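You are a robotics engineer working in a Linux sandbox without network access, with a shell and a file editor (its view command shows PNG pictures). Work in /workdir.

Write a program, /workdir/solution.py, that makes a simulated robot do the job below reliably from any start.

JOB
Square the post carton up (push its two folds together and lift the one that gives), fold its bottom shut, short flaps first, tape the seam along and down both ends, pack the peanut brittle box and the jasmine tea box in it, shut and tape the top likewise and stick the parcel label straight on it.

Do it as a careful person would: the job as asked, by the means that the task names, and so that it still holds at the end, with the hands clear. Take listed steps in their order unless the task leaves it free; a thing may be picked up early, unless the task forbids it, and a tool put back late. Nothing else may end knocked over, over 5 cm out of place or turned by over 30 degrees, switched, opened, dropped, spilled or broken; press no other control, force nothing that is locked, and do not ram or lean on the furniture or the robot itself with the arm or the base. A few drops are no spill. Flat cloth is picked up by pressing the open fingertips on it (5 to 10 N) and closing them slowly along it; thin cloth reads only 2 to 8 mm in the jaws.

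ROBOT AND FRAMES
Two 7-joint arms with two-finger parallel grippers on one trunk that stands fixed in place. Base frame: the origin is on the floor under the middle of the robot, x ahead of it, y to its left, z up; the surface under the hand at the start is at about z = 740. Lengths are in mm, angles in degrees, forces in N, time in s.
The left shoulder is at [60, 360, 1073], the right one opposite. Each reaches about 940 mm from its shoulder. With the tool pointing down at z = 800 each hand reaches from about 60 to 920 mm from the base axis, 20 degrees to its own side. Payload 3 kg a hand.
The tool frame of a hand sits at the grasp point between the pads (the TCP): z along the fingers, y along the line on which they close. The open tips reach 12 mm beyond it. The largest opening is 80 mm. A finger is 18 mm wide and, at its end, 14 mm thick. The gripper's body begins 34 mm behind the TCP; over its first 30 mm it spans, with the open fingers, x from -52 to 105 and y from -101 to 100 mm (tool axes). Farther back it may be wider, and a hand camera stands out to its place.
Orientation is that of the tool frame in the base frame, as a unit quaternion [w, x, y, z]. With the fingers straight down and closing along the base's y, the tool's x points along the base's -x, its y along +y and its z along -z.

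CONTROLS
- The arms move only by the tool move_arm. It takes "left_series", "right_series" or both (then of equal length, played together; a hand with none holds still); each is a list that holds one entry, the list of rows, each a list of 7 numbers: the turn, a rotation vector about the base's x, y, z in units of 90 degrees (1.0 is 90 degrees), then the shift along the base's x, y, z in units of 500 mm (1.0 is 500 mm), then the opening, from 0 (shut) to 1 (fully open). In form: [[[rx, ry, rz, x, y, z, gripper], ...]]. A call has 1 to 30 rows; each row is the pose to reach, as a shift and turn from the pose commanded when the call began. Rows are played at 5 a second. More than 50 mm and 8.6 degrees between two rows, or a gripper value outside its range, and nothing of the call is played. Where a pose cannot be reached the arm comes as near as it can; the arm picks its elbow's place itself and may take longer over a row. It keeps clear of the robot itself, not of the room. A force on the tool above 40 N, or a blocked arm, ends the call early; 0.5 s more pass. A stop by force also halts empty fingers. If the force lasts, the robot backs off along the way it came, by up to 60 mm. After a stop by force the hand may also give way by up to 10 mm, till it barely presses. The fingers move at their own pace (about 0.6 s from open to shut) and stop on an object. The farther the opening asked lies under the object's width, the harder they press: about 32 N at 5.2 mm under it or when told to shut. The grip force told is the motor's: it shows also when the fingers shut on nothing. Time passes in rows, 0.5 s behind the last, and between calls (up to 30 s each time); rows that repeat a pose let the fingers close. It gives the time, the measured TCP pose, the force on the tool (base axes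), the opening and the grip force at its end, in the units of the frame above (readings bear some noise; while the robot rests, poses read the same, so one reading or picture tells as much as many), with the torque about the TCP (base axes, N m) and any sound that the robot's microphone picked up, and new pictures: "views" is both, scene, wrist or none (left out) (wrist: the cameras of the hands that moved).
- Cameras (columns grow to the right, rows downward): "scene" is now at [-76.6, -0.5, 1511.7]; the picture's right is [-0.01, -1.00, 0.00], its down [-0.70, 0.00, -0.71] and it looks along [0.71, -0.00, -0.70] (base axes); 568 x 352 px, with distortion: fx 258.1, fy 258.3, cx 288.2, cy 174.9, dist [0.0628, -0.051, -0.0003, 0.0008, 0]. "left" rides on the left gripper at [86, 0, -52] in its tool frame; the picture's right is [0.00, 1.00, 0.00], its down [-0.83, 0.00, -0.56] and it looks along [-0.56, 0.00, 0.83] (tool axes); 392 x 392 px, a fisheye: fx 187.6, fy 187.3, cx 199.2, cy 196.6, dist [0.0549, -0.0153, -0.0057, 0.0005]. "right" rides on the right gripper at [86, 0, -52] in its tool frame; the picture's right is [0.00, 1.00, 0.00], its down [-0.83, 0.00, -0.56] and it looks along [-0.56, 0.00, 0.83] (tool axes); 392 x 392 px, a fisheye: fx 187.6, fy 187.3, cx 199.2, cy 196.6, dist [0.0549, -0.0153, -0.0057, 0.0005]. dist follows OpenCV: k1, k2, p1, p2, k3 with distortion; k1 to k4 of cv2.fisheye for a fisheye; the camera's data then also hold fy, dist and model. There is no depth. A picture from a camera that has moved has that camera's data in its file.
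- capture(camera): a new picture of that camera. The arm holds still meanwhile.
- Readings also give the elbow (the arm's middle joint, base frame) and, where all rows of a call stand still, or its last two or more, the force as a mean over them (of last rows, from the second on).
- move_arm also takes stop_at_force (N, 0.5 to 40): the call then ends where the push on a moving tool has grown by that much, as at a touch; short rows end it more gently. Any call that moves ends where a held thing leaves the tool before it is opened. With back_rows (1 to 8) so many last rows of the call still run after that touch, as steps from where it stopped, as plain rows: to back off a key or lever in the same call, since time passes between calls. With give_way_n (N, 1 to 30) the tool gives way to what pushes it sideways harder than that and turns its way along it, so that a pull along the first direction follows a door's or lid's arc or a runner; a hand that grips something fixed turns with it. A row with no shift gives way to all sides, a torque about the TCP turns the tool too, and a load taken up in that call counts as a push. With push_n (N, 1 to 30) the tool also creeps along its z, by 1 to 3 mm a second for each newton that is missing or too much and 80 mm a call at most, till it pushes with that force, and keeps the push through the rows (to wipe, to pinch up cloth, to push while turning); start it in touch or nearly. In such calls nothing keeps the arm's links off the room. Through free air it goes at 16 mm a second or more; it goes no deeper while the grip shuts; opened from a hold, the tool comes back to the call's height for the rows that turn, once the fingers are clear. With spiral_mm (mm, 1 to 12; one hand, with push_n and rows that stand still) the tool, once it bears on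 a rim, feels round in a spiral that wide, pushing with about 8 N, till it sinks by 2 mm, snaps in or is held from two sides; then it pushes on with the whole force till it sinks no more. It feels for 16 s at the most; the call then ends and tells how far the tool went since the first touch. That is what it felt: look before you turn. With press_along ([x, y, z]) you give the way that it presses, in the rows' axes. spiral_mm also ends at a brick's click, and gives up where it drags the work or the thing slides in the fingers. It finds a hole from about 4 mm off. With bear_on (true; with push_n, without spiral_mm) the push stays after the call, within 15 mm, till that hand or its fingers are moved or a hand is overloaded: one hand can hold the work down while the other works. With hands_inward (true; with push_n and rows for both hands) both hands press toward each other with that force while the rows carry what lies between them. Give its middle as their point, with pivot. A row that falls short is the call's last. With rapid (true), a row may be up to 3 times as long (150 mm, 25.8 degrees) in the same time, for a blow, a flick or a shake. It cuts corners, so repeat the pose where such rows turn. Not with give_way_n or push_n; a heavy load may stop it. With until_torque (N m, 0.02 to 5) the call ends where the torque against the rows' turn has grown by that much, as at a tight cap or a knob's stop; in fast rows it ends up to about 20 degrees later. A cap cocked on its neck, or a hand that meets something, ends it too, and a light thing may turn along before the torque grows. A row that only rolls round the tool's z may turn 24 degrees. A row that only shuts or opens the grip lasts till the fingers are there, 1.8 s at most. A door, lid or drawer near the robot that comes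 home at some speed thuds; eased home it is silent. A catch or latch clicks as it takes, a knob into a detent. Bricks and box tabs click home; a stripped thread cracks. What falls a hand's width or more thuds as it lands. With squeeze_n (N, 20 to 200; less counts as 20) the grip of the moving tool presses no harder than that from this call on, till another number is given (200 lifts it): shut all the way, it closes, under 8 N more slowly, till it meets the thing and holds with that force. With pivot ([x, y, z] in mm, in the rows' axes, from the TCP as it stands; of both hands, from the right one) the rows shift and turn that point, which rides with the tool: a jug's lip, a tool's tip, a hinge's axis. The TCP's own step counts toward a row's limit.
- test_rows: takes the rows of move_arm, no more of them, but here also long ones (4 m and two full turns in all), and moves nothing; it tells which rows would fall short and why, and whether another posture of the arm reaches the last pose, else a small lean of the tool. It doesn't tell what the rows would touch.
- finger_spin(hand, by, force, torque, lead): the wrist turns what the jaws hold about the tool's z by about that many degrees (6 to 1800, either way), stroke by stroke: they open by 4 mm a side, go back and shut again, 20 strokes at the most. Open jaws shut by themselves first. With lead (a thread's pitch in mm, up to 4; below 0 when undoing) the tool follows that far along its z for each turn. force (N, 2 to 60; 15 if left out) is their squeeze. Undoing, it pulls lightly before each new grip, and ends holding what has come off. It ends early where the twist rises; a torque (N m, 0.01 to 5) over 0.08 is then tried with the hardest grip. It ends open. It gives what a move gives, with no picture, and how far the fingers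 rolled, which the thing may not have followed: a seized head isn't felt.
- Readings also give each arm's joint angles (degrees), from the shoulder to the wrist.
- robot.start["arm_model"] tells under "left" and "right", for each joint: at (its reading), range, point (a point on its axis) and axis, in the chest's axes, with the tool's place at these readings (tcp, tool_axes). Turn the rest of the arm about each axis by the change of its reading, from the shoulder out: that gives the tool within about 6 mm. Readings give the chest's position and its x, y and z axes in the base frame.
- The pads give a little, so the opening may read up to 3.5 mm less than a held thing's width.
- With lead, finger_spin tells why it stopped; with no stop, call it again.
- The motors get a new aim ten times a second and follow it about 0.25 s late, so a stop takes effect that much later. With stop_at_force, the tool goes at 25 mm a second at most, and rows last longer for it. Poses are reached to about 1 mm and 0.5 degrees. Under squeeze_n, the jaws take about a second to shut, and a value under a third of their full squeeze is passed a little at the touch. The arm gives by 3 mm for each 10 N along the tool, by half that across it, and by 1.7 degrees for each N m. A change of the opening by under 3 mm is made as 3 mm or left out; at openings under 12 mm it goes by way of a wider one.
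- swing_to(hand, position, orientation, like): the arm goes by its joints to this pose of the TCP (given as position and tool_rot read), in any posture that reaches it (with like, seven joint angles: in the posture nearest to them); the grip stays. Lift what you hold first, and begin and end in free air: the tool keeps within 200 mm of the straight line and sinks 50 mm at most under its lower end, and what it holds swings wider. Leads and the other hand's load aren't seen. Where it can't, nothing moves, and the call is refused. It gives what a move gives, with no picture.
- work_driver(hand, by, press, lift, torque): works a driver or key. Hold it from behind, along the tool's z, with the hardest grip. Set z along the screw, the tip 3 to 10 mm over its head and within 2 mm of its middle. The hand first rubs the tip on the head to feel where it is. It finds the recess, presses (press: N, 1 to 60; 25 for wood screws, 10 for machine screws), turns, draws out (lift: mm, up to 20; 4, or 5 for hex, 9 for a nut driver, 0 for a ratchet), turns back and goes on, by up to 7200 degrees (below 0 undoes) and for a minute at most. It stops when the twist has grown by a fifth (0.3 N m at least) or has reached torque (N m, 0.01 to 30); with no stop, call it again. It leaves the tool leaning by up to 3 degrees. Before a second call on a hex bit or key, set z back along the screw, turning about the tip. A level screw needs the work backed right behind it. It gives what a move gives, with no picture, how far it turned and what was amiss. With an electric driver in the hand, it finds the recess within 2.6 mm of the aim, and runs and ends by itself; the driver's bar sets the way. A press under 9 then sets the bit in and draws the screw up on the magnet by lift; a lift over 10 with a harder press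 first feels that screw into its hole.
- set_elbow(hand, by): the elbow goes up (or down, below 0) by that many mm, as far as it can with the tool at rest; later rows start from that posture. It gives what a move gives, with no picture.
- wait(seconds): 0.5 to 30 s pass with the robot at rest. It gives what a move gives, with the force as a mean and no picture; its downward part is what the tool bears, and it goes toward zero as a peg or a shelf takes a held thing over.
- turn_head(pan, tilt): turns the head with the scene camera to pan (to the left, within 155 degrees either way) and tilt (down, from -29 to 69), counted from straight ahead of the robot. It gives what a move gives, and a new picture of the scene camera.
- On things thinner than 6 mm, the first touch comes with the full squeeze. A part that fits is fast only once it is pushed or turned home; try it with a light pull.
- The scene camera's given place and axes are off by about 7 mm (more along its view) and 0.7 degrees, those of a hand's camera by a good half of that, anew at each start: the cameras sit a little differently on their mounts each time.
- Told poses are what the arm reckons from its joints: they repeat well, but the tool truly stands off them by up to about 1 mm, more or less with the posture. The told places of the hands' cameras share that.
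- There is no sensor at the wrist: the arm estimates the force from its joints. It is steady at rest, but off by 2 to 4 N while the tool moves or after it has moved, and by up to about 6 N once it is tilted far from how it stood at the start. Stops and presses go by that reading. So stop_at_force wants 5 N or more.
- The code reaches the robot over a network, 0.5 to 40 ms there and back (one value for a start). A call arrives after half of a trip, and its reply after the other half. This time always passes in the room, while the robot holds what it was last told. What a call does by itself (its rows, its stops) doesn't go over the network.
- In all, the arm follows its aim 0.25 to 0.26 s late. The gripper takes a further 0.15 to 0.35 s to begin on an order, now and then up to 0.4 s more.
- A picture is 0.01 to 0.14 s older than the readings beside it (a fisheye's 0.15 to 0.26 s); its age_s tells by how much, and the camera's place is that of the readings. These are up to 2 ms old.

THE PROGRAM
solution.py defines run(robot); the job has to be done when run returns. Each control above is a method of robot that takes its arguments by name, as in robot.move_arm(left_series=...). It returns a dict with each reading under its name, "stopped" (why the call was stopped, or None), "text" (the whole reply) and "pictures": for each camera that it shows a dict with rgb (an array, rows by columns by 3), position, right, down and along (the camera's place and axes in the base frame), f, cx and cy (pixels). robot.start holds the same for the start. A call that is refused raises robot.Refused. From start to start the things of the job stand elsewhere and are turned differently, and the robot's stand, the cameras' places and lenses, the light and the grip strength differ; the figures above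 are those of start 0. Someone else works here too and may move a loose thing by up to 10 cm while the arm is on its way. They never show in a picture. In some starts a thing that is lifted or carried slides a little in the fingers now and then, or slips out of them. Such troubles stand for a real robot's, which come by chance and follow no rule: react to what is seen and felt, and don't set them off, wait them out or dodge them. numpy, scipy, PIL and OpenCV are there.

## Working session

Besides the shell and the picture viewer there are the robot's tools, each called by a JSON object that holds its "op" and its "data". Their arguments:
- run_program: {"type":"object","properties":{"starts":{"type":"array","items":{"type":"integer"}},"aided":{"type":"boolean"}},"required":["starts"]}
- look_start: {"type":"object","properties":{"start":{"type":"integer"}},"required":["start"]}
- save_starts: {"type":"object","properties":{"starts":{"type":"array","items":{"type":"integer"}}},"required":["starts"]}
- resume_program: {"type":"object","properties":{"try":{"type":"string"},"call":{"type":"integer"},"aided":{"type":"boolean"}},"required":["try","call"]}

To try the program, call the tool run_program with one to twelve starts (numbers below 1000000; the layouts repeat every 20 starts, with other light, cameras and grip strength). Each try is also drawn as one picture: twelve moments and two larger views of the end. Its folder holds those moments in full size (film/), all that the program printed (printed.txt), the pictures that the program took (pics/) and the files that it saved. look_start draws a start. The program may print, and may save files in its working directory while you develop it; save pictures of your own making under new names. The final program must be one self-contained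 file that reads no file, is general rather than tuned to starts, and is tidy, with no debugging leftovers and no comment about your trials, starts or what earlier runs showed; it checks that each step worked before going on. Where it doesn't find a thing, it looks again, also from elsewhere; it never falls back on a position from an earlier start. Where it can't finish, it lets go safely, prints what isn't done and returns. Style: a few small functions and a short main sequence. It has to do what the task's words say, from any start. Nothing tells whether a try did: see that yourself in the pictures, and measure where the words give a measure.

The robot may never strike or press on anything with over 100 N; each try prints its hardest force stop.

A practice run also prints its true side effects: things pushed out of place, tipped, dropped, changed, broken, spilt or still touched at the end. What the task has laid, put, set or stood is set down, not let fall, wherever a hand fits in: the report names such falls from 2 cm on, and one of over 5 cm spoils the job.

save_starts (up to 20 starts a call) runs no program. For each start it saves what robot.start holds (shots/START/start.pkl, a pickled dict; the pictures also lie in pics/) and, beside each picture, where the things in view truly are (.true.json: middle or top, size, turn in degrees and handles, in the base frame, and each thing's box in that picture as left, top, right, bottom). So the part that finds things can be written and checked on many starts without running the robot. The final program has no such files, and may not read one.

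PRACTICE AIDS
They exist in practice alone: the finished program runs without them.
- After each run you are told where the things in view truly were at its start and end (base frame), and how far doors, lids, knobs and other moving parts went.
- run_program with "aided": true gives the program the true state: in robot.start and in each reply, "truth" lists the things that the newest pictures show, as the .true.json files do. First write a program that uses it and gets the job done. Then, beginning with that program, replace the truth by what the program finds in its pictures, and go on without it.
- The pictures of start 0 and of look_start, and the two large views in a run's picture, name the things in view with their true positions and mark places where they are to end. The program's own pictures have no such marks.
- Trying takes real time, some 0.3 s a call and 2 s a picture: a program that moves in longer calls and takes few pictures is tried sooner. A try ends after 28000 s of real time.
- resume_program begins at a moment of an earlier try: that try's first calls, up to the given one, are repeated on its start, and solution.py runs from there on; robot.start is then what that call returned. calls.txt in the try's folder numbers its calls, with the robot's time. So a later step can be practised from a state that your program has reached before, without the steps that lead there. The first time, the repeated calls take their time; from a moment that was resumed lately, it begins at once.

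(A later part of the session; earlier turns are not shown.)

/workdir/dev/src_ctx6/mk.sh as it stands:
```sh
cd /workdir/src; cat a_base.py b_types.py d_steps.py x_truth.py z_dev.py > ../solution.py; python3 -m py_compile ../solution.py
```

```bash
cd /workdir; cat src/d_steps.py
```

```text
# ---------------------------------------------------------------- squaring up

def slide(arms, start, goal):
    """Drags the flat carton under two fingertips. A place is (middle, yaw)."""
    def hands(place, height):
        ahead, left = heading(place[1])
        return {hand: (place[0] + left * aside + Z * (TABLE + height), tool(-Z, ahead), 0) for hand, aside in zip(HANDS, (165, -130))}

    arms.go(**hands(start, 130))
    arms.go(step=20, **hands(start, 32))
    arms.go(step=4, hold=2, **hands(start, 19))
    arms.go(step=8, swivel=2, hold=2, **hands(goal, 19))
    arms.go(step=20, **hands(goal, 120))


def raise_walls(arms, middle, yaw):
    """Pushes the folds together, lifts the right one and bends the walls past square so that they stay up."""
    ahead, left = heading(yaw)
    upright = tool(-Z, ahead)
    by_left = middle + left * 200 + Z * (TABLE + 14), upright, 0
    by_right = middle - left * 201 + Z * (TABLE + 15), upright, 0
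    arms.go(left=shifted(by_left, Z * 90), right=shifted(by_right, Z * 90))
    arms.go(left=shifted(by_left, Z * 10), right=shifted(by_right, Z * 10), step=20)
    arms.go(left=by_left, right=by_right, step=4, hold=1)
    arms.touch("right", shifted(by_right, left * 40), 7)
    arms.go(left=shifted(by_left, -left * 12), right=shifted(arms.pose["right"], left * 12 + Z * 12), step=3, hold=2)

    def heel(angle):        # the left fold moves right as the walls rise, which makes room for the left hand
        return middle + left * (191 - min(80, WIDTH * (1 - cos(angle)))) + Z * (TABLE + BOARD)

    def crest(angle):       # the right fold
        return heel(angle) - left * (LENGTH + WIDTH * cos(angle) + BOARD * sin(angle)) + Z * WIDTH * sin(angle)

    def stop(angle, press=0):           # beside the left fold
        lean = np.interp(angle, [42, 72], [0, 28])
        point = heel(angle) - left * (lean / 3 * cos(angle) - BOARD * sin(angle) + press) + Z * (lean / 3 * sin(angle) - 0.5)
        return put((-9, 0, TIP), turn(ahead, -lean) @ upright, point)

    def anchor(angle, press=0):         # on the foot of the left wall
        wall, outward = Z * sin(angle) - left * cos(angle), Z * cos(angle) + left * sin(angle)
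        point = heel(angle) + wall * 12 + outward * (BOARD - press)
        return put((-9, 0, TIP), turn(ahead, -np.interp(angle, [40, 70], [0, 30])) @ upright, point)

    def lifter(angle, press=0):
        return put((9, 0, TIP), upright, crest(angle) + left * press - Z * 3)

    def fork(angle, press=0, away=0):   # the open fingers stand astride the right fold
        away += max(0, 14 * (np.tan(np.radians(max(0, angle - 90))) - np.tan(np.radians(12))))
        point = crest(angle) + left * (70 / cos(12) - away) + Z * (BOARD - press)
        return put((0, 35, TIP), tool(left * sin(12) - Z * cos(12), left), point, 70)

    def squeeze(angle):
        return np.interp(angle, [8, 20, 40], [12, 3, 2])

    def weight(angle):
        return np.interp(angle, [16, 30, 60, 72, 100, 115], [0, -2, -2, 4, 4, 0])

    angles = [6, 8, 10, 13, 16, 20, 25, 30, 35, 40, 45, 50, 55, 58]
    arms.go(left=[stop(a, squeeze(a)) for a in angles], right=[lifter(a, squeeze(a)) for a in angles], step=7, hold=1)
    angles = np.linspace(52, 16, 8)
    arms.go(left=[stop(a) for a in angles], right=[lifter(a) for a in angles])
    arms.go(right=[lifter(16, -8), shifted(lifter(16, -8), Z * 90), shifted(fork(16, 0, 10), Z * 90), shifted(fork(16, 0, 10), Z * 30)])
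    arms.go(right=[fork(16, 0, 10), fork(16)], step=6)
    arms.go(left=[shifted(stop(16), left * 2 + Z * 12), anchor(17, -3), anchor(17, 1)], step=6, hold=1)
    angles = np.r_[np.linspace(20, 55, 9), np.linspace(59, 73, 5)]
    arms.go(left=[anchor(a, 1.5) for a in angles], right=[fork(a, weight(a)) for a in angles], step=6, hold=1)
    angles = np.linspace(76, 93, 6)
    arms.go(left=[shifted(anchor(73, 1.5), left * 85 * (cos(73) - cos(a))) for a in angles],
            right=[fork(a, weight(a)) for a in angles], step=5, hold=1)
    p, r, _ = arms.pose["left"]
    arms.go(left=[(p + left * 10 + Z * 40, r, 0), (p + left * 30 + Z * 130, upright, 0), (p + left * 150 + Z * 250, upright, 0)], step=30)
    for _ in range(2):
        arms.go(right=[fork(a, weight(a)) for a in np.linspace(96, 133, 10)], step=7, hold=10)
        arms.go(right=[fork(a, np.interp(a, [100, 130], [-2, 0])) for a in np.linspace(130, 92, 8)], hold=1)
    arms.go(right=[fork(a, np.interp(a, [84, 90], [-8, -4])) for a in np.linspace(90, 75, 6)] + [fork(75, -60, 10)], hold=1, step=10)


def square_up(arms, eyes):
    place = squaring_place(eyes)
    for _ in range(4):
        middle, yaw, skew = eyes.lying()
        if skew > 65:
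            return
        if np.linalg.norm(middle - place[0]) > 12 or abs(yaw - place[1]) > 3:
            slide(arms, (middle, yaw), place)
            eyes.flat = vec(*place[0][:2], place[1], skew)
        else:
            raise_walls(arms, middle, yaw)
            eyes.flat = vec(*middle[:2], yaw, 86)
        park(arms, "left")
    raise Failed("the carton's walls do not stand")


def pinch_flap(arms, pinch, hover, like):
    arms.swing("left", shifted(pinch, hover), like)
    arms.go(left=[shifted(pinch, -pinch[1][:, 2] * 45), pinch], step=15)
    arms.take("left", "flap", 1.5, 7)


def set_carton_down(arms, pose):
    arms.go(left=shifted(pose, Z * 12), step=20)
    arms.touch("left", shifted(pose, -Z * 12), 5)
    arms.grip("left", 32)
    park(arms, "left")


def stand_up(arms, eyes, goal):
    """Takes the lying carton by its upper flap and stands it bottom up at the goal (middle, yaw)."""
    middle, yaw, skew = eyes.lying()
    ahead, left = heading(yaw)
    edge = middle - left * WIDTH / 2 * cos(skew) - ahead * (DEPTH / 2 + FLAP) + Z * (TABLE + 5.5 + WIDTH * sin(skew))
    hold = tool(turn(Z, -15) @ ahead, Z)
    point = edge + ahead * 10
    park(arms, "right")
    pinch_flap(arms, (point, hold, 40), -hold[:, 2] * 60 + Y * 60 + Z * 80, POSTURE["pinch"])
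    along, across = heading(goal[1])
    quarter = goal[1] + 90 - yaw
    rim = goal[0] + across * SIDE - along * WIDTH / 2 * cos(skew) + Z * (TABLE + 2 * FLAP + DEPTH - 10)

    def tipped(point, angle, swung):
        return point, turn(Z, swung) @ turn(left, angle) @ hold, 0

    arms.go(left=[tipped(point + Z * 40, 0, 0), tipped(point + Z * 150 + left * 30, 25, 0),
                  tipped(point + Z * 210 + left * 60, 60, 20), tipped(rim + Z * 90, 90, quarter)])
    set_carton_down(arms, tipped(rim, 90, quarter))
    eyes.standing(Carton(*goal, BOTTOM_UP, 85))


def recentre(arms, eyes, goal):
    """Folding shifts the carton; this carries it back by its upright left flap."""
    def by_flap(box, opening):
        return box.at(0, SIDE, FLAP - 10), tool(box.along * sin(15) - Z * cos(15), box.across), opening

    box = eyes.box
    if np.linalg.norm(box.middle - goal[0]) < 15 and abs(box.yaw - goal[1]) < 4:
        return box
    park(arms, "right")
    pinch_flap(arms, by_flap(box, 50), Z * 70, POSTURE["rim"])
    placed_box = box._replace(middle=goal[0], yaw=goal[1])
    arms.go(left=shifted(by_flap(box, 0), Z * 12), step=6)
    set_carton_down(arms, by_flap(placed_box, 0))
    return eyes.standing(placed_box.folded(left=0))


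# ---------------------------------------------------------------- folding an end shut

def crease_short(arms, box, end):
    """Rolls a short flap (end 1: far, -1: near) over under a fingertip on its edge."""
    rotation = leaning(box.along, 20)

    def on_edge(angle, lift=0):
        point = box.at(end * (END - FLAP * sin(angle)), 10, FLAP * cos(angle) + 1.5 * sin(angle) - SHORT_DROP + lift)
        return put((-9, -end * 47, TIP), rotation, point, 80)

    arms.go(right=on_edge(0, 50))
    arms.go(right=on_edge(0, 9), step=20)
    felt = arms.touch("right", on_edge(0, -10)) - 12
    arms.go(right=[on_edge(a, felt * cos(a)) for a in np.linspace(0, 93, 16)], hold=2)
    arms.go(right=[on_edge(a, felt * cos(a)) for a in np.linspace(93, 40, 6)] + [on_edge(37, 60)], hold=1)


def overbend_short(arms, box, end):
    """Presses a creased short flap into the carton, so that it springs back less."""
    rotation = tool(-Z * cos(10) - box.along * end * sin(10), box.along)

    def on_face(angle, lift=0):
        radius, spot = (43, 54) if angle < 80 else (29, 40)
        point = box.at(end * (END - radius * sin(angle) + 1.75 * cos(angle)), 0,
                       radius * cos(angle) + 1.75 * sin(angle) - SHORT_DROP + lift)
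        return put((0, -end * spot, TIP), rotation, point, 80)

    arms.go(right=on_face(48, 100))
    arms.go(right=on_face(48, 6), step=20)
    arms.go(right=[on_face(a) for a in np.linspace(48, 126, 14)], hold=5)
    arms.go(right=[on_face(a) for a in np.linspace(126, 60, 10)], hold=1)
    arms.go(right=on_face(60, 110))


def fold_left_flap(arms, box):
    """The long flaps jam on raised short ones, so the right hand keeps those down until the left flap traps them."""
    def on_shorts(lift):
        return put((-9, 0, TIP), leaning(box.along, 20), box.at(0, 4, lift - SHORT_DROP), 80)

    def on_edge(angle, lift=0, away=0):
        point = box.at(-92, SIDE - FLAP * sin(angle) + away, FLAP * cos(angle) + 1.75 * sin(angle) + lift)
        return put((9, 47, TIP - 10), from_side(box.along, 1, np.interp(angle, [45, 85], [0, 25])), point, 80)

    start = box.flaps[0]
    arms.swing("left", on_edge(start, 70, 90), POSTURE["fold"])
    arms.go(right=on_shorts(130))
    arms.go(right=on_shorts(42), step=15)
    arms.go(right=on_shorts(1), step=5, hold=2)
    arms.go(left=[on_edge(start, 30), on_edge(start, 10)], step=20)
    felt = arms.touch("left", on_edge(start, -10)) - 12.5
    arms.go(left=[on_edge(a, np.interp(a, [15, 35], [felt, 0])) for a in np.arange(start, 44, 3)], hold=2)
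    arms.go(right=[on_shorts(30), on_shorts(160)], step=12)
    arms.go(left=[on_edge(a) for a in np.linspace(45, 91, 12)], hold=2)
    arms.go(left=[on_edge(a) for a in np.linspace(90, 30, 9)] + [on_edge(30, 40, 40), on_edge(30, 120, 160)])


def fold_right_flap(arms, box):
    def on_edge(angle, lift=0):
        point = box.at(0, FLAP * sin(angle) - SIDE, FLAP * cos(angle) + 1.75 * sin(angle) + lift)
        return put((np.interp(angle, [60, 90], [0, -3]), 0, TIP), leaning(box.along, 20), point, 80)

    start = box.flaps[1]
    arms.go(right=on_edge(start, 50))
    arms.go(right=on_edge(start, 12), step=15)
    felt = arms.touch("right", on_edge(start, -8)) - 11
    arms.go(right=[on_edge(a, np.interp(a, [15, 35, 80, 90], [felt, -1, 0, 2])) for a in np.arange(start, 91, 4)], hold=2)
    arms.go(right=[on_edge(a) for a in np.linspace(90, 30, 9)] + [on_edge(30, 80)])


def hold_seam(arms, box):
    """The left hand presses both long flaps shut at the near end."""
    def astride(lift, opening):
        return put((9, 0, TIP), tool(box.along * sin(50) - Z * cos(50), box.across), box.at(-85, 0, 1.75 + lift), opening)

    arms.swing("left", shifted(astride(130, 76), -box.along * 60), POSTURE["hold seam"])
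    arms.go(left=astride(80, 76))
    arms.go(left=astride(55, 76), step=15)
    arms.go(left=[astride(*a) for a in ((40, 70), (30, 56), (20, 46), (10, 40), (2, 40), (-5, 40))], step=4, hold=2)
    arms.bear_down("left", 22)
    if arms.pose["left"][0][2] > astride(5, 40)[0][2]:
        raise Failed("the flaps do not lie flat")


def shut(arms, eyes, goal):
    """Folds the flaps that still stand, the short ones first, and leaves the left hand holding them down."""
    def stands(flap):
        return eyes.box.flaps[FLAPS.index(flap)] < 22

    def check(flap, **angles):
        eyes.standing(eyes.box.folded(**angles))
        if stands(flap):
            raise Failed("the %s flap still stands" % flap)

    eyes.standing()
    if stands("left"):
        for flap, end in ("near", -1), ("far", 1):
            if stands(flap):
                crease_short(arms, eyes.box, end)
                check(flap, **{flap: 47})
        for flap, end in ("near", -1), ("far", 1):
            overbend_short(arms, eyes.box, end)
            check(flap, **{flap: 66})
        fold_left_flap(arms, recentre(arms, eyes, goal))
        check("left", left=44, near=85, far=85)
    if stands("right"):
        fold_right_flap(arms, eyes.box)
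        check("right", left=40, right=45)
    hold_seam(arms, eyes.box)
    return eyes.standing(eyes.box.folded(left=90, right=90, near=90, far=90))


# ---------------------------------------------------------------- taping

def take_gun(arms, eyes):
    grasp = gun_grasp(eyes.thing(GUN))
    arms.go(right=shifted(grasp, Z * 50))
    arms.go(right=grasp, step=5, stop_at_force=12)
    arms.take("right", GUN, 18, 26)
    arms.rise("right", 900, step=25)
    eyes.gun_rests = eyes.gun_rests or [grasp]


def lay_gun_down(arms, eyes):
    position, rotation, _ = eyes.gun_rests[-1]
    carry_to(arms, "right", eyes.gun_rests[-1])
    middle = position + rotation @ DOWN.T @ -GRIP
    eyes.things[GUN] = eyes.things[GUN]._replace(middle=middle * vec(1, 1, 0), yaw=bearing(-rotation[:, 0]))


def move_gun_aside(arms, eyes):
    if eyes.things[GUN].middle[1] > -500:
        take_gun(arms, eyes)
        eyes.gun_rests[1:] = [shifted(eyes.gun_rests[0], -Y * 170)]
        lay_gun_down(arms, eyes)


def move_gun_home(arms, eyes):
    if len(eyes.gun_rests) > 1:
        take_gun(arms, eyes)
        carry_to(arms, "right", eyes.gun_rests[0])


def gun_at(box, x, z, slope):
    """The right hand's pose with the roller's axis at that place and the gun pointing at that slope."""
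    head = -box.along * cos(slope) + Z * sin(slope)
    gun = np.column_stack([head, np.cross(-box.across, head), -box.across])
    return box.at(x, 0, z) + gun @ (GRIP - ROLLER), gun @ DOWN, 0


def hold_side(arms, box):
    """The left hand leaves the seam to the gun and bears on the flap beside it."""
    def beside(lift):
        return put((9, 0, TIP), from_side(box.along, 1, 45), box.at(10, 60, 1.75 + lift), 80)

    held = arms.pose["left"]
    arms.go(left=[shifted(held, Z * 20 - box.along * 20), shifted(held, Z * 90 - box.along * 60 + box.across * 140)], step=20)
    arms.swing("left", shifted(beside(70), box.across * 90), POSTURE["hold side"])
    arms.go(left=beside(10), step=20)
    arms.go(left=beside(-5), step=2, hold=1)
    arms.bear_down("left", 24)


def tape(arms, eyes, box):
    """Up the far wall, along the seam, down the near wall, and cut. The gun gives sideways, so the roller's path
    lies inside the carton's outline, except round the near corner, where it would jam."""
    take_gun(arms, eyes)
    note("gun")
    arms.go(right=[at_height((box.at(0, -280, 0), DOWN, 0), 1000), shifted(gun_at(box, 60, 50, -100), -box.across * 160)], step=25, swivel=6)
    arms.go(right=[gun_at(box, 138, 60, -100), gun_at(box, 138, -52, -100)], step=20)
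    arms.go(right=gun_at(box, 115, -52, -100), step=3, hold=3)
    arms.go(right=[gun_at(box, 115, -4, -100), gun_at(box, 114, 5, -101), gun_at(box, 109, 10, -104), gun_at(box, 100, 10.5, -109),
                   gun_at(box, 70, 9, -118)], step=4, swivel=2, hold=1)
    hold_side(arms, box)
    arms.go(right=[gun_at(box, 0, 6, -130), gun_at(box, -95, 5, -137), gun_at(box, -108, 8, -139)], step=5, swivel=2, hold=1)
    arms.go(right=[gun_at(box, -113 - 14 * sin(a), 12 * cos(a) + 1, -140 - a / 13) for a in np.linspace(15, 90, 6)]
            + [gun_at(box, -128, -8, -147), gun_at(box, -117, -9, -147)], step=3, hold=2)
    arms.go(right=gun_at(box, -117, -58, -147), step=3, hold=1)
    arms.go(right=[gun_at(box, -121, -58, -138), gun_at(box, -123, -58, -127)], swivel=1.5, hold=1)
    arms.go(right=shifted(arms.pose["right"], -box.along * 30), step=4)
    arms.go(right=[shifted(gun_at(box, -150, -30, -115), -box.across * 140)], step=20, swivel=5)
    note("gun")
    lay_gun_down(arms, eyes)
    arms.go(left=shifted(arms.pose["left"], Z * 60 + box.across * 40), step=20)
    park(arms, "left")


def seal(arms, eyes, goal):
    tape(arms, eyes, shut(arms, eyes, goal))
    if not eyes.taped():
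        raise Failed("the tape has not taken")


# ---------------------------------------------------------------- turning over

def both(poses):
    """Turns a list of poses of both hands into a list for each hand."""
    return {hand: [pose[hand] for pose in poses] for hand in HANDS}


def roll_onto_end(arms, eyes, goal):
    """Clamps the long walls between the hands and rolls the carton onto its far end."""
    def hands(point, yaw, roll=0, gap=-7.0):
        along, across = heading(yaw)
        return {hand: put((0, 0, TIP), turn(across, roll) @ from_side(along, side, 0),
                          point + across * side * (WIDTH / 2 + BOARD + gap), 44) for hand, side in zip(HANDS, (1, -1))}

    def rolled(roll):
        point = (start + (end - start) * roll / 90) * vec(1, 1, 0) + Z * (TABLE + 183.5 * sin(roll) + 152 * cos(roll) + 18)
        return hands(point, box.yaw + (goal[1] - box.yaw) * roll / 90, roll)

    box, along = eyes.standing(), heading(goal[1])[0]
    start, end = box.at(-70, 0, -25), goal[0] + along * 57 + Z * (TABLE + 183.5)
    for hand, pose in hands(start + Z * 150, box.yaw, gap=50).items():
        arms.swing(hand, pose, POSTURE[hand + " clamp"])
    arms.go(step=25, **hands(start, box.yaw, gap=14))
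    arms.go(step=3, hold=1, **hands(start, box.yaw))
    arms.go(step=12, swivel=4, **both([rolled(a) for a in range(0, 91, 10)]))
    arms.go(step=3, hold=1, **hands(end, goal[1], 90))
    arms.go(step=4, **hands(end, goal[1], 90, 14))
    arms.go(**both([hands(end + Z * 20, goal[1], 90, 40), hands(end + Z * 170, goal[1], 90, 70)]))
    park(arms, *HANDS)


def tip_upright(arms, eyes, goal):
    """Takes the carton from its end by the left flap and stands it on its bottom."""
    def tipped(angle, clear):
        level = (point + (rim - point) * angle / 90) * vec(1, 1, 0)
        rotation = turn(Z, (goal[1] - yaw) * angle / 90) @ turn(across, angle) @ hold
        return level + Z * (TABLE + 168 * sin(angle) + 113.5 * cos(angle) + clear), rotation, 0

    middle, yaw, flap = eyes.on_end(goal[0] + heading(goal[1])[0] * 31, goal[1])
    along, across = heading(yaw)
    hold = tool(along, -across)
    point = middle - along * (DEPTH / 2 + FLAP - 10) + across * (SIDE - 65 * sin(flap)) + Z * (TABLE + 113.5)
    rim = goal[0] + heading(goal[1])[1] * SIDE
    park(arms, "right")
    pinch_flap(arms, (point, hold, 40), Z * 120 - along * 50, POSTURE["pinch side"])
    arms.go(left=[tipped(a, 30) for a in range(0, 91, 15)], step=25, swivel=6)
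    set_carton_down(arms, tipped(90, 0))
    eyes.standing(Carton(*goal, UPRIGHT))


# ---------------------------------------------------------------- packing

def on_long_flaps(box, angles, radius, face, pitch, lift=0, away=0):
    """Both hands on the inner (face 1) or outer (-1) faces of the long flaps, which are folded in by these angles."""
    poses = {}
    for hand, side, angle in zip(HANDS, (1, -1), angles):
        room = 17 * np.tan(np.radians(max(0, 90 - pitch + angle))) if face > 0 else 0
        gap = face * (BOARD / 2 + room + away)
        point = box.at(0, side * (SIDE - radius * sin(angle) - gap * cos(angle)), radius * cos(angle) - gap * sin(angle) + lift)
        poses[hand] = put((9 * face, 0, TIP), from_side(box.along, side, pitch), point, 80)
    return poses


def spread_flaps(arms, eyes):
    """Bends the long flaps outward, so that a hand fits into the carton."""
    box = eyes.standing()
    start = vec(*box.flaps[:2])
    for hand, pose in on_long_flaps(box, (-30, -30), 58, 1, 62, lift=150).items():
        arms.swing(hand, pose, POSTURE[hand + " spread"])
    arms.go(step=20, **both([on_long_flaps(box, start, 58, 1, 62, lift, 8) for lift in (60, 0)]))
    arms.go(step=6, hold=4, **both([on_long_flaps(box, start + (-64 - start) * t, 58, 1, 62) for t in np.linspace(0, 1, 12)]))
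    arms.go(step=10, **both([on_long_flaps(box, (a, a), 58, 1, 62) for a in (-55, -45, -35, -25)]))
    arms.go(**on_long_flaps(box, (-25, -25), 58, 1, 62, 120))
    park(arms, "left")
    if max(eyes.standing(box.folded(left=-30, right=-30)).flaps[:2]) > -18:
        raise Failed("the flaps do not stay spread")


def raise_flaps(arms, eyes):
    """Pushes the spread flaps back upright."""
    box = eyes.standing()
    start = vec(*box.flaps[:2])
    for hand, pose in on_long_flaps(box, start, 62, -1, 35, 130, 40).items():
        arms.swing(hand, pose, POSTURE[hand + " clamp"])
    arms.go(step=20, **on_long_flaps(box, start, 62, -1, 35, 0, 20))
    arms.go(step=6, hold=4, **both([on_long_flaps(box, start + (3.5 - start) * t, 62, -1, 35) for t in np.linspace(0, 1, 8)]))
    arms.go(**both([on_long_flaps(box, (0, 0), 62, -1, 35, 0, 40), on_long_flaps(box, (0, 0), 62, -1, 35, 160, 80)]))
    park(arms, *HANDS)
    if min(eyes.standing(box.folded(left=-9, right=-9)).flaps[:2]) < -20:
        raise Failed("the flaps do not stay up")


def grasps(goods, depths=(3,), tilts=(0,), asides=(-14,), leans=(28,)):
    """Grasps across a box. For packing the hand leans, so that its camera clears the carton's rim."""
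    for depth, tilt, aside, lean in product(depths, tilts, asides, leans):
        yield from sorted(((goods.middle + lengthwise * aside + Z * (TABLE + goods.size[2] - depth),
                            turn(lengthwise, tilt) @ leaning(closing, lean), goods.size[1] + 20)
                           for lengthwise, closing in (heading(goods.yaw), heading(goods.yaw + 180))), key=partial(stretch, "left"))


def ease(others, grasp):
    """The room and the reach that a grasp leaves, as far as they matter."""
    return min(room(grasp, others), 755 - stretch("left", grasp), 20)


def carton_block(middle, yaw):
    return Thing(middle, yaw, (228, 234, 176))


def take_goods(arms, name, grasp):
    width = KINDS[name].size[1]
    arms.swing("left", at_height(grasp, 990), overhand("left", grasp))
    arms.go(left=shifted(grasp, Z * 35), step=25)
    arms.go(left=grasp, step=5, stop_at_force=10)
    arms.take("left", name, width - 8, width + 2, squeeze=20)
    note("goods", name)


def free_place(eyes, goods, grasp, others):
    """The nearest place where a box will be easy to take, and the grasp as it will be there."""
    options = product(grid(np.arange(380, 760, 15), np.arange(40, 340, 15), 0).reshape(-1, 3), (0, -45, 45, -90, 90))
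    for middle, angle in sorted(options, key=lambda option: np.linalg.norm(option[0] - goods.middle) + abs(option[1])):
        moved = Thing(middle, goods.yaw + angle, goods.size)
        release = middle + turn(Z, angle) @ (grasp[0] - goods.middle), turn(Z, angle) @ grasp[1], grasp[2]
        if (middle[0] > np.polyval(eyes.front, middle[1]) + 65 and min(other.gap(moved.outline()) for other in others) > 40
                and ease(others, release) > 10 and max(ease(others, grasp) for grasp in grasps(moved)) >= 20):
            return moved, release
    raise Failed("there is no free place for a box")


def make_room(arms, eyes, name, carton, coming=()):
    """Moves a box to where the hand fits round it. A grasp by its top edges alone keeps the hand above its neighbours."""
    others = eyes.obstacles(name) + [carton]
    for _ in range(3):
        goods = eyes.thing(name)
        if max(ease([*others, *coming], grasp) for grasp in grasps(goods)) > 10:
            return goods
        grasp = max(grasps(goods, (3, -5), (0, -6, 6), vec(0, -0.15, 0.15, -0.3, 0.3, -0.42, 0.42) * goods.size[0], (0, 15, 30)),
                    key=lambda grasp: min(12, ease(others, grasp)))
        moved, release = free_place(eyes, goods, grasp, [*others, *coming])
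        note("drag", name[:3], moved.middle - goods.middle, moved.yaw - goods.yaw, grasp[0] - goods.middle, grasp[1][2, 1:], ease(others, grasp))
        take_goods(arms, name, grasp)
        arms.go(left=[opened(shifted(pose, Z * 90), 0) for pose in (grasp, release)], step=15, swivel=5)
        set_down(arms, "left", release)
        eyes.things[name] = moved
    raise Failed("there is no room for the hand round the " + name)


def clear_space(arms, eyes, goal):
    """Frees the boxes while the carton is still flat."""
    for name in PEANUT, TEA:
        make_room(arms, eyes, name, Thing(vec(*eyes.flat[:2], 0), eyes.flat[2], (252, 374, 10)), [carton_block(*goal)])
    park(arms, "left")


def pack(arms, eyes, name, floor):
    """Sets a box into the carton, that high above the table."""
    box = eyes.standing()
    if eyes.on_carton(name, floor) is None:
        park(arms, "right")
        goods = make_room(arms, eyes, name, carton_block(box.middle, box.yaw))
        take_goods(arms, name, max(grasps(goods), key=partial(ease, eyes.obstacles(name) + [carton_block(box.middle, box.yaw)])))
        arms.rise("left", 1010, step=25)
        place = box.middle - box.across * 14 + Z * (TABLE + floor + goods.size[2] - 3), leaning(-box.along, 28), None
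        beside = shifted(at_height(place, 1010), box.across * 190)
        arms.swing("left", beside, POSTURE["pack"])
        arms.go(left=at_height(place, 975), step=25)
        note("goods", name)
        if arms.touch("left", shifted(place, -Z * 12), 6) > 24:
            raise Failed("the %s catches on something" % name)
        arms.grip("left", goods.size[1] + 14)
        arms.go(left=[at_height(place, 975), beside], step=20)
        arms.swing("left", PARKED["left"], POSTURE["left parked"])
        if eyes.on_carton(name, floor) is None:
            raise Failed("the %s does not lie in the carton" % name)
    del eyes.things[name]


# ---------------------------------------------------------------- labelling

def take_label(arms, eyes):
    """Pinches the end that overhangs the feeder and peels the label off."""
    label = eyes.thing(LABEL)
    ahead = heading(label.yaw)[0]
    pinch = put((0, 0, TIP), pitched(ahead), label.middle - ahead * 39 + Z * (TABLE + label.size[2] + 8), 44)
    arms.swing("left", shifted(pinch, Z * 110 - ahead * 50), POSTURE["pinch label"])
    arms.go(left=shifted(pinch, -ahead * 35), step=20)
    arms.go(left=pinch, step=6, hold=1)
    arms.grip("left", 0)
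    note("pinched")
    arms.go(left=opened(shifted(pinch, Z * 70 - ahead * 18), 0), step=4)
    arms.rise("left", 1000, step=15)
    note("up")


def stick_label(arms, box):
    """Sets the label's free end on the parcel, lays the rest down after it and draws the finger out from under it."""
    def laid(angle, lift=0):
        return box.at(39 - 84 * cos(angle), 28, 21.25 + 84 * sin(angle) + lift), pitched(box.along), 0

    arms.swing("left", laid(56, 50), POSTURE["stick label"])
    arms.go(left=laid(56), step=8, hold=1)
    note("first")
    arms.go(left=[laid(a) for a in np.linspace(52, 0, 14)], hold=2)
    arms.go(left=opened(shifted(laid(0), (box.along + Z) * 4.5), 12), hold=2)
    arms.go(left=shifted(arms.pose["left"], -box.along * 40), step=2, hold=1)
    arms.rise("left", 980)
    note("up")


def press_label(arms, box):
    """Presses the label down spot by spot; rubbing would drag the parcel."""
    def dab(x, opening):
        rotation = tool(box.along * sin(35) - Z * cos(35), box.across)
        return [put((9, 0, TIP), rotation, box.at(x, 28, lift), opening) for lift in (6, -1, -1, -1, 6)]

    arms.swing("left", shifted(dab(0, 6)[0], Z * 100), POSTURE["hold seam"])
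    for opening, xs in (6, range(50, -51, -10)), (44, range(-50, 51, 10)):
        arms.go(left=dab(xs[0], opening)[0], step=15, hold=3)
        arms.go(left=[pose for x in xs for pose in dab(x, opening)], step=12)
    arms.rise("left", 980)
    note("done")


def label_parcel(arms, eyes):
    box = eyes.standing()
    park(arms, "right")
    take_label(arms, eyes)
    stick_label(arms, box)
    press_label(arms, box)
    park(arms, "left")
    eyes.standing()
    place = eyes.on_carton(LABEL, box.hinge + BOARD / 2 - TABLE - KINDS[LABEL].size[2])
    note("label", place)
    if place is None or abs(place[2]) > 8:
        raise Failed("the label is not straight on the parcel")
```

```bash
cd /workdir; cat src/c2_moving.py src/e_main.py src/x_dev.py src/mk.sh
```

```text
# ---------------------------------------------------------------- moving about

def overhand(hand, pose):
    """A plain posture, elbow up, for a pose with the fingers more or less down."""
    side = 1 if hand == "left" else -1
    shoulder = -bearing(pose[0] - SHOULDER[hand])
    return [side * shoulder, 15, 0, 110, 0, 60, (side * (shoulder + bearing(pose[1][:, 1]) - 90) + 209) % 360 - 209]


def stretch(hand, pose):
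    """How far the wrist is from the shoulder."""
    return np.linalg.norm(pose[0] - pose[1][:, 2] * 210 - SHOULDER[hand])


def at_height(pose, height):
    return shifted(pose, Z * (height - pose[0][2]))


def park(arms, *hands):
    for hand in hands:
        if np.linalg.norm(arms.pose[hand][0] - PARKED[hand][0]) > 5:
            if arms.pose[hand][0][2] < CLEAR:
                arms.move(**{hand: at_height(arms.pose[hand], CLEAR)})
            arms.swing(hand, PARKED[hand], POSTURE[hand + " parked"])


def set_down(arms, hand, grasp):
    """Lowers what the hand holds till it stands, and lets go."""
    arms.go(step=20, **{hand: opened(shifted(grasp, Z * 15), 0)})
    arms.move(step=3, stop_at_force=6, **{hand: opened(shifted(grasp, -Z * 5), 0)})
    arms.grip(hand, grasp[2])


def carry_to(arms, hand, grasp):
    arms.rise(hand, 980, step=25)
    arms.go(step=25, swivel=5, **{hand: opened(at_height(grasp, max(980, grasp[0][2] + 40)), 0)})
    set_down(arms, hand, grasp)


def back_off(arms):
    """Leaves the hands empty and out of the way."""
    arms.state = arms.robot.wait(seconds=1)
    for hand in "right", "left":
        if hand in arms.taken and arms.width(hand) > 1.5:
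            carry_to(arms, hand, arms.taken[hand])
        arms.taken.pop(hand, None)
        if arms.pose[hand][0][2] < CLEAR:
            arms.move(step=10, **{hand: shifted(arms.pose[hand], -arms.pose[hand][1][:, 2] * 40)})
        park(arms, hand)


def leaning(along, angle):
    """Fingers down and closing along a line; the hand leans to the right of it, which raises its camera."""
    return turn(along, angle) @ tool(-Z, along)


def from_side(along, side, pitch):
    """Pointing across the carton from its left (side 1) or right (-1), pitched down, the camera below."""
    return tool(-Z * sin(pitch) - np.cross(Z, along) * side * cos(pitch), along * side)


def pitched(ahead):
    """Closing vertically, and pitched to keep the hand's body off the table."""
    return tool(ahead - Z, Z)


def overlook(hand, point, roll=0):
    """A pose within reach from which the hand's camera looks down at a point of the floor plan."""
    way = (point - SHOULDER[hand])[:2]
    ahead, left = heading(bearing(way))
    back = max(130, np.linalg.norm(way) - 540)
    sight = ahead * back - Z * 320
    rotation = turn(sight, roll) @ turn(left, 24 - bearing((320, back))) @ tool(-Z, left)
    return put(LENS, rotation, point + Z * TABLE - sight, 80)


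def room(pose, others):
    """How near the lowest points of the hand come to the other things."""
    points = [(x, y, -34) for x in (-20, 20) for y in range(-100, 101, 10)]
    points += [(x, side * (pose[2] / 2 + y), z) for x in (-9, 9) for side in (-1, 1) for y, z in ((14, 12), (19, -2), (32, -20))]
    points += [(x, y, -40) for x in (-52, 60, 100) for y in (-16, 0, 16)] + [(44 * cos(a), 44 * sin(a), -105) for a in range(0, 360, 30)]
    return min(other.gap(pose[0] + np.array(points) @ pose[1].T) for other in others)


# ---------------------------------------------------------------- looking

TABLE_MIDDLE = vec(650, -150)
GRIP, ROLLER = vec(-42, -17, 0), vec(141.5, -50.5, 0)   # in the gun's frame: x to its head, z up as it lies


def gun_grasp(gun):
    return gun.middle + turn(Z, gun.yaw) @ GRIP + Z * (TABLE + 29), turn(Z, gun.yaw) @ DOWN, 50


class Eyes:
    """Finds things with the cameras and remembers where it saw them last."""

    def __init__(self, arms):
        self.arms, self.grey, self.mount = arms, {}, {}
        self.things, self.gun_rests = {}, []
        self.flat = self.box = self.front = self.leaflet = None

    def picture(self, camera):
        picture = self.arms.picture(camera)
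        picture["axes"] = np.array([picture[axis] for axis in ("right", "down", "along")])
        if camera not in self.grey:
            self.grey[camera] = table_grey(picture)
        return remounted(dict(picture, rgb=picture["rgb"] / self.grey[camera]), self.mount.get(camera, np.zeros(6)))

    def overview(self):
        park(self.arms, *HANDS)
        return self.picture("scene")

    def view(self, hand, pose, like=None):
        """The hand camera's picture from a pose."""
        self.arms.rise(hand, min(CLEAR, pose[0][2]) - 60)
        position, rotation, _ = self.arms.pose[hand]
        if np.linalg.norm(pose[0] - position) > 300 or Rotation.from_matrix(pose[1] @ rotation.T).magnitude() > 0.5:
            self.arms.swing(hand, pose, like or overhand(hand, pose))
        self.arms.go(hold=2, **{hand: pose})
        return self.picture(hand)

    def from_above(self, height, x, y, yaw, *_):
        along, across = heading(yaw)
        return self.view("right", (vec(x, y, height) - across * 70, leaning(along, 20), 80), POSTURE["above"])

    def find(self, name, shape, colour, guess, spread, yaws, look):
        """Looks from near at where a thing should be; if it is not there, searches the table and looks again."""
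        for _ in range(5):
            values, share = locate(look(*guess), shape, colour, guess, spread, 130, yaws)
            if share > 0.55 and np.linalg.norm(values[:2] - guess[:2]) < 40:
                return values
            if share <= 0.55:
                values, share = locate(self.overview(), shape, colour, np.r_[TABLE_MIDDLE, guess[2:]], spread, 650, yaws)
            if share > 0.55:
                guess = values
        raise Failed("the %s is not to be seen" % name)

    def calibrate(self):
        """The flat carton shows how each camera sits on its mount."""
        self.mount = {}
        self.arms.state = self.arms.robot.turn_head(pan=-10, tilt=47)
        flat, _ = locate(self.overview(), lying_shape, "card", vec(*TABLE_MIDDLE, 0, 2), vec(30, 30, 10, 0.1), 650, range(-45, 46, 5))
        for hand in HANDS:
            self.picture(hand)
        mount, place = {}, vec(30, 30, 10, 0.1)
        for camera in "right", "left", "scene":
            if camera == "scene":
                pictures, slack = [self.overview()], (5, 5, 9, 0.6, 0.6, 0.6)
            else:
                pictures = [self.view(camera, overlook(camera, vec(*flat[:2], 0), roll)) for roll in (-70, 0, 70)]
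                slack = 3, 3, 5, 0.3, 0.3, 0.3
                park(self.arms, camera)
            if camera == "right":
                flat, _ = locate(pictures[1], lying_shape, "card", flat, place, 130, range(-45, 46, 5))
            mount[camera], flat, share = calibrate(pictures, flat, np.r_[place, slack])
            if share < 0.7:
                raise Failed("the flat carton is not to be seen")
            place = np.full(4, 0.1)
        self.mount, self.flat = mount, flat

    def survey(self):
        scene = self.overview()
        self.front = edge_across(scene, np.arange(250, 580, 3), np.arange(-400, 250, 5), (0.5, 0.9))
        self.leaflet = edge_across(scene, np.arange(660, 1020, 3), np.arange(-420, -120, 5), (0.85, 1.15))
        for name, kind in KINDS.items():
            (x, y, yaw), share = locate(scene, partial(placed, kind.blocks), kind.colour, vec(*TABLE_MIDDLE, 0), vec(30, 30, 15), 650, kind.yaws)
            self.things[name] = Thing(vec(x, y, 0), yaw, kind.size)
            if share < 0.6:
                self.thing(name)

    def thing(self, name):
        def look(x, y, yaw):
            thing = Thing(vec(x, y, 0), yaw, kind.size)
            if name == GUN:
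                return self.view("right", shifted(gun_grasp(thing), Z * 240))
            return self.view("left", overlook("left", thing.middle))

        kind, last = KINDS[name], self.things[name]
        x, y, yaw = self.find(name, partial(placed, kind.blocks), kind.colour, vec(*last.middle[:2], last.yaw), vec(30, 30, 15), kind.yaws, look)
        self.things[name] = Thing(vec(x, y, 0), yaw, kind.size)
        return self.things[name]

    def obstacles(self, *but):
        """The blocks that the loose things and the label's feeder take up."""
        parts = {LABEL: [(0, 0, (114, 76, 75.5)), (26, 0, (120, 118, 75.5))],
                 GUN: [(-89, -17, (128, 24, 45)), (34, 10, (98, 98, 58)), (115, -35, (80, 56, 58))]}
        return [Thing(thing.middle + turn(Z, thing.yaw) @ (x, y, 0), thing.yaw, size)
                for name, thing in self.things.items() if name not in but for x, y, size in parts.get(name, [(0, 0, thing.size)])]

    def lying(self, *expected):
        """The middle, yaw and skew of the carton on its side."""
        self.flat = self.find("carton", lying_shape, "card", vec(*expected) if expected else self.flat, vec(30, 30, 10, 10),
                              range(-45, 46, 5), partial(self.from_above, 1050))
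        return vec(*self.flat[:2], 0), self.flat[2], self.flat[3]

    def on_end(self, middle, yaw):
        """The middle, yaw and left flap's angle of the carton on its end."""
        values = self.find("carton", on_end_shape, "card", vec(*middle[:2], yaw, 0, 0, 0, 0), vec(30, 30, 10, 5, 5, 5, 5),
                           range(-45, 46, 5), partial(self.from_above, 1120))
        return vec(*values[:2], 0), values[2], values[3]

    def standing(self, expected=None):
        box = self.box = expected or self.box
        x, y, yaw, skew, *flaps = self.find(
            "carton", partial(standing_shape, box.hinge), "card", vec(*box.middle[:2], box.yaw, box.skew, *box.flaps),
            vec(30, 30, 10, 3, 10, 10, 10, 10), box.yaw + np.arange(-40, 41, 4), partial(self.from_above, box.hinge + 215))
        self.box = Carton(vec(x, y, 0), yaw, box.hinge, skew, tuple(flaps))
        return self.box

    def on_carton(self, name, height):
        """Where a thing lies in or on the carton, in the carton's frame (x, y, yaw), or None. Looks from aside, for the glare."""
        kind, box = KINDS[name], self.box
        blocks = kind.blocks + np.outer((1, 0, 0, 0), Z * height)
        picture = self.from_above(box.hinge + 215, *box.at(-90, 0, 0)[:2], box.yaw)
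        (x, y, yaw), share = locate(picture, partial(placed, blocks), kind.colour, vec(*box.middle[:2], 0), vec(30, 30, 15), 90, kind.yaws)
        x, y, _ = (vec(x, y, 0) - box.middle) @ turn(Z, box.yaw)
        return (x, y, yaw - box.yaw) if share > 0.55 and abs(x) < LENGTH / 2 and abs(y) < WIDTH / 2 else None

    def taped(self):
        """Whether tape runs along the seam and down the near end. It can only have come off the roll if it stuck on the far end."""
        box = self.standing(self.box.folded(left=90, right=90))
        seam = np.array([[box.at(end * x, y, 2) for x in range(70, 106, 3) for y in (-8, 0, 8)] for end in (-1, 1)])
        on_seam = coloured(colours_at(self.picture("right"), seam), "tape").mean(axis=1).min()
        tail = np.array([[box.at(-END - 2, y, -z) for z in range(10, 31, 2) for y in (-8, 0, 8)]])
        on_end = coloured(colours_at(self.view("right", overlook("right", box.at(-150, 0, 0) * vec(1, 1, 0)), None), tail), "tape").mean()
        note("taped", on_seam, on_end)
        return on_seam > 0.6 and on_end > 0.6


# ---------------------------------------------------------------- choosing places

def slabs(*slabs):
    """Points that fill level rectangles (x from, x to, y from, y to, height)."""
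    return np.vstack([grid(np.linspace(x0, x1, (x1 - x0) // 25 + 2), np.linspace(y0, y1, (y1 - y0) // 25 + 2), TABLE + z).reshape(-1, 3)
                      for x0, x1, y0, y1, z in slabs])


# What the carton and the hands sweep round the place where it is squared up, and round the one where it is packed.
SQUARING = slabs((-126, 126, -187, 187, 0), (-15, 15, -210, 279, 10), (-15, 15, -253, 295, 45), (-100, 100, -221, 221, 47), (-15, 15, -260, 305, 62))
WORKING = slabs((-125, 125, -90, 90, 0), (-320, -100, 0, 103, 47), (-180, 20, 0, 158, 64), (-85, -55, -175, 175, 47))


def roomiest(eyes, sweep, wished, yaw, margins):
    """The place (middle, yaw) near the wished one where a sweep is clear of all things and further margins are kept."""
    obstacles, sweep = eyes.obstacles(), sweep @ turn(Z, yaw).T

    def cost(middle):
        x, y, _ = middle
        gaps = [other.gap(middle + sweep) for other in obstacles]
        gaps += margins(x - np.polyval(eyes.front, y), np.polyval(eyes.leaflet, y - 60) - x,
                        *(np.linalg.norm((middle - SHOULDER[hand])[:2]) for hand in HANDS))
        return sum(min(gap - 12, 0) ** 2 for gap in gaps) + np.linalg.norm(middle - wished) / 2

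    return min(wished + grid(np.arange(-130, 71, 10), np.arange(-100, 131, 10), 0).reshape(-1, 3), key=cost), yaw


def squaring_place(eyes):
    return roomiest(eyes, SQUARING, vec(600, -290, 0), 0, lambda edge, leaflet, left, right: [edge - 70, leaflet - 136, 885 - left])


def working_place(eyes):
    return roomiest(eyes, WORKING, vec(595, -240, 0), 7, lambda edge, leaflet, left, right: [edge - 100, leaflet - 178, 830 - left, right - 482])


# ---------------------------------------------------------------- the job

def persist(arms, step, tries=3):
    """Each step begins with a look at how things stand, so one that fails can be tried again."""
    for remaining in reversed(range(tries)):
        try:
            return step()
        except (Failed, arms.robot.Refused) as trouble:
            print("Backing off:", trouble)
            back_off(arms)
            if not remaining:
                raise


def job(arms, eyes):
    """The steps, in their order."""
    yield "look round", lambda: (eyes.calibrate(), eyes.survey())
    yield "move the gun out of the way", partial(move_gun_aside, arms, eyes)
    work = working_place(eyes)
    note("work", work)
    yield "make room round the boxes", partial(clear_space, arms, eyes, work)
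    yield "square the carton up", partial(square_up, arms, eyes)
    yield "stand it bottom up", partial(stand_up, arms, eyes, work)
    yield "shut and tape the bottom", partial(seal, arms, eyes, work)
    yield "roll it onto its end", partial(roll_onto_end, arms, eyes, work)
    yield "stand it upright", partial(tip_upright, arms, eyes, work)
    yield "spread its flaps", partial(spread_flaps, arms, eyes)
    yield "pack the " + PEANUT, partial(pack, arms, eyes, PEANUT, BOARD)
    yield "pack the " + TEA, partial(pack, arms, eyes, TEA, BOARD + KINDS[PEANUT].size[2])
    yield "raise its flaps", partial(raise_flaps, arms, eyes)
    yield "shut and tape the top", partial(seal, arms, eyes, work)
    yield "stick the label on", partial(label_parcel, arms, eyes)
    yield "put the gun back", partial(move_gun_home, arms, eyes)


def run(robot):
    arms = Arms(robot)
    for name, step in job(arms, Eyes(arms)):
        try:
            persist(arms, step)
        except (Failed, robot.Refused) as trouble:
            print("Not done: could not %s (%s), nor what comes after it." % (name, trouble))
            return
    park(arms, *HANDS)


# ================================================================ development harness
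import pickle, base64, traceback, time
np.set_printoptions(precision=1, suppress=True, linewidth=200)
NC=[0]; TRUTH={}; G={}; _print=print
def log(*a): _print('#%d'%NC[0],*a,file=open('log.txt','a'))
def print(*a): log(*a); _print('#%d'%NC[0],*[str(x)[:170] for x in a])
class Spy:
    def __init__(s,r):
        s.r=r; s.start=r.start; s.Refused=r.Refused
        for t in r.start.get('truth') or []: TRUTH[t['name']]=t
    def __getattr__(s,n):
        def f(**k):
            NC[0]+=1; r=getattr(s.r,n)(**k)
            for t in r.get('truth') or []: TRUTH[t['name']]=dict(t,call=NC[0])
            if 'left_joint angles' in r:
                I=lambda k:[int(x) for x in r[k]]
                open('joints.txt','a').write('%d %s L %s %s F%s w%.1f R %s %s F%s w%.1f %s %s\n'%(NC[0],n,I('left_joint angles'),I('left_position'),I('left_wrist_force'),r['left_grip_width'],I('right_joint angles'),I('right_position'),I('right_wrist_force'),r['right_grip_width'],(r.get('stopped') or '')[:60],[v for k,v in r.items() if 'sound' in k] or ''))
            return r
        return f
def fresh(): return {n:t for n,t in TRUTH.items() if t.get('call',0)>=NC[0]}
def note(tag,*a):
    arms=G['arms']
    if tag in('gun','goods'):
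        h='right' if tag=='gun' else 'left'; arms.picture(h); g=fresh().get('red tape gun' if tag=='gun' else a[0]); p,R=arms.measured(h)
        log(tag,g and ((vec(*g['centre'])-p)@R,g.get('tilt')),arms.width(h))
    elif not a:
        arms.picture('left'); g=fresh().get(LABEL,{}); log(tag,arms.pose['left'][0],[g.get(k) for k in('centre','yaw','tilt','foot_top_z','size')],arms.state['left_wrist_force'],arms.width('left'))
    else: log(tag,*a)
_locate,_calibrate,_persist=locate,calibrate,persist
def locate(picture,shape,colour,guess,*a):
    v,q=_locate(picture,shape,colour,guess,*a); T=fresh(); t=''
    n={'yellow':PEANUT,'green':TEA,'gun':'red tape gun','white':LABEL}.get(colour)
    if n in T: t=vec(*T[n]['centre'][:2],T[n]['yaw'])
    if not n:
        t=[T[k].get('top',T[k].get('centre'))[:2]+[T[k].get('yaw')] for k in('post carton inside','post carton') if k in T][:1]
        t+=[round(x['now']) for k,x in sorted(T.items()) if k.endswith(('bottom' if len(v)==8 and shape.args[0]>900 else 'top')+' flap') and len(v)>4]
    log('  see',colour,picture['model'][:4],v,'%.2f'%q,t); return v,q
def calibrate(*a):
    r=_calibrate(*a); log('  cal',r[0],r[1],'%.2f'%r[2]); return r
def run(robot):
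    arms=G['arms']=Arms(Spy(robot)); eyes=Eyes(arms); first=0
    if RESUME:
        first,state,pose,NC[0]=pickle.loads(base64.b64decode(RESUME)); eyes.__dict__.update(state); arms.pose=pose
        for k in 'things','box':
            v=getattr(eyes,k); setattr(eyes,k,{n:Thing(*t) for n,t in v.items()} if k=='things' else v and Carton(*v))
    for k,(name,step) in enumerate(job(arms,eyes)):
        if k<first: continue
        if k>LAST: break
        st={n:v for n,v in eyes.__dict__.items() if n!='arms'}; st['things']={n:tuple(t) for n,t in st['things'].items()}; st['box']=st['box'] and tuple(st['box'])
        open('state%d.txt'%k,'w').write(base64.b64encode(pickle.dumps((k,st,arms.pose,NC[0]))).decode()); log('STEP',k,name)
        try: _persist(arms,step,TRIES)
        except Exception as e:
            print('NOT DONE',name,repr(e)); log(traceback.format_exc()); return
    park(arms,*HANDS); print('DONE')
# usage: mk.sh [run_dir step [last [tries]]]   dev build;  mk.sh final
cd /workdir/src
if [ "$1" = final ]; then cat a_base.py b_types.py c_vision.py c2_moving.py d_steps.py e_main.py | grep -v '^ *note(' > ../solution.py
else
cat a_base.py b_types.py c_vision.py c2_moving.py d_steps.py e_main.py x_dev.py > ../solution.py
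if [ -n "$1" ] && [ "$1" != - ]; then echo "RESUME='$(cat ../runs/$1/state$2.txt)'" >> ../solution.py; grep "STEP $2 " ../runs/$1/log.txt; else echo "RESUME=None" >> ../solution.py; fi
echo "LAST=${3:-99}; TRIES=${4:-2}" >> ../solution.py
[ -f extra.py ] && cat extra.py >> ../solution.py
fi
python3 -m py_compile ../solution.py
```

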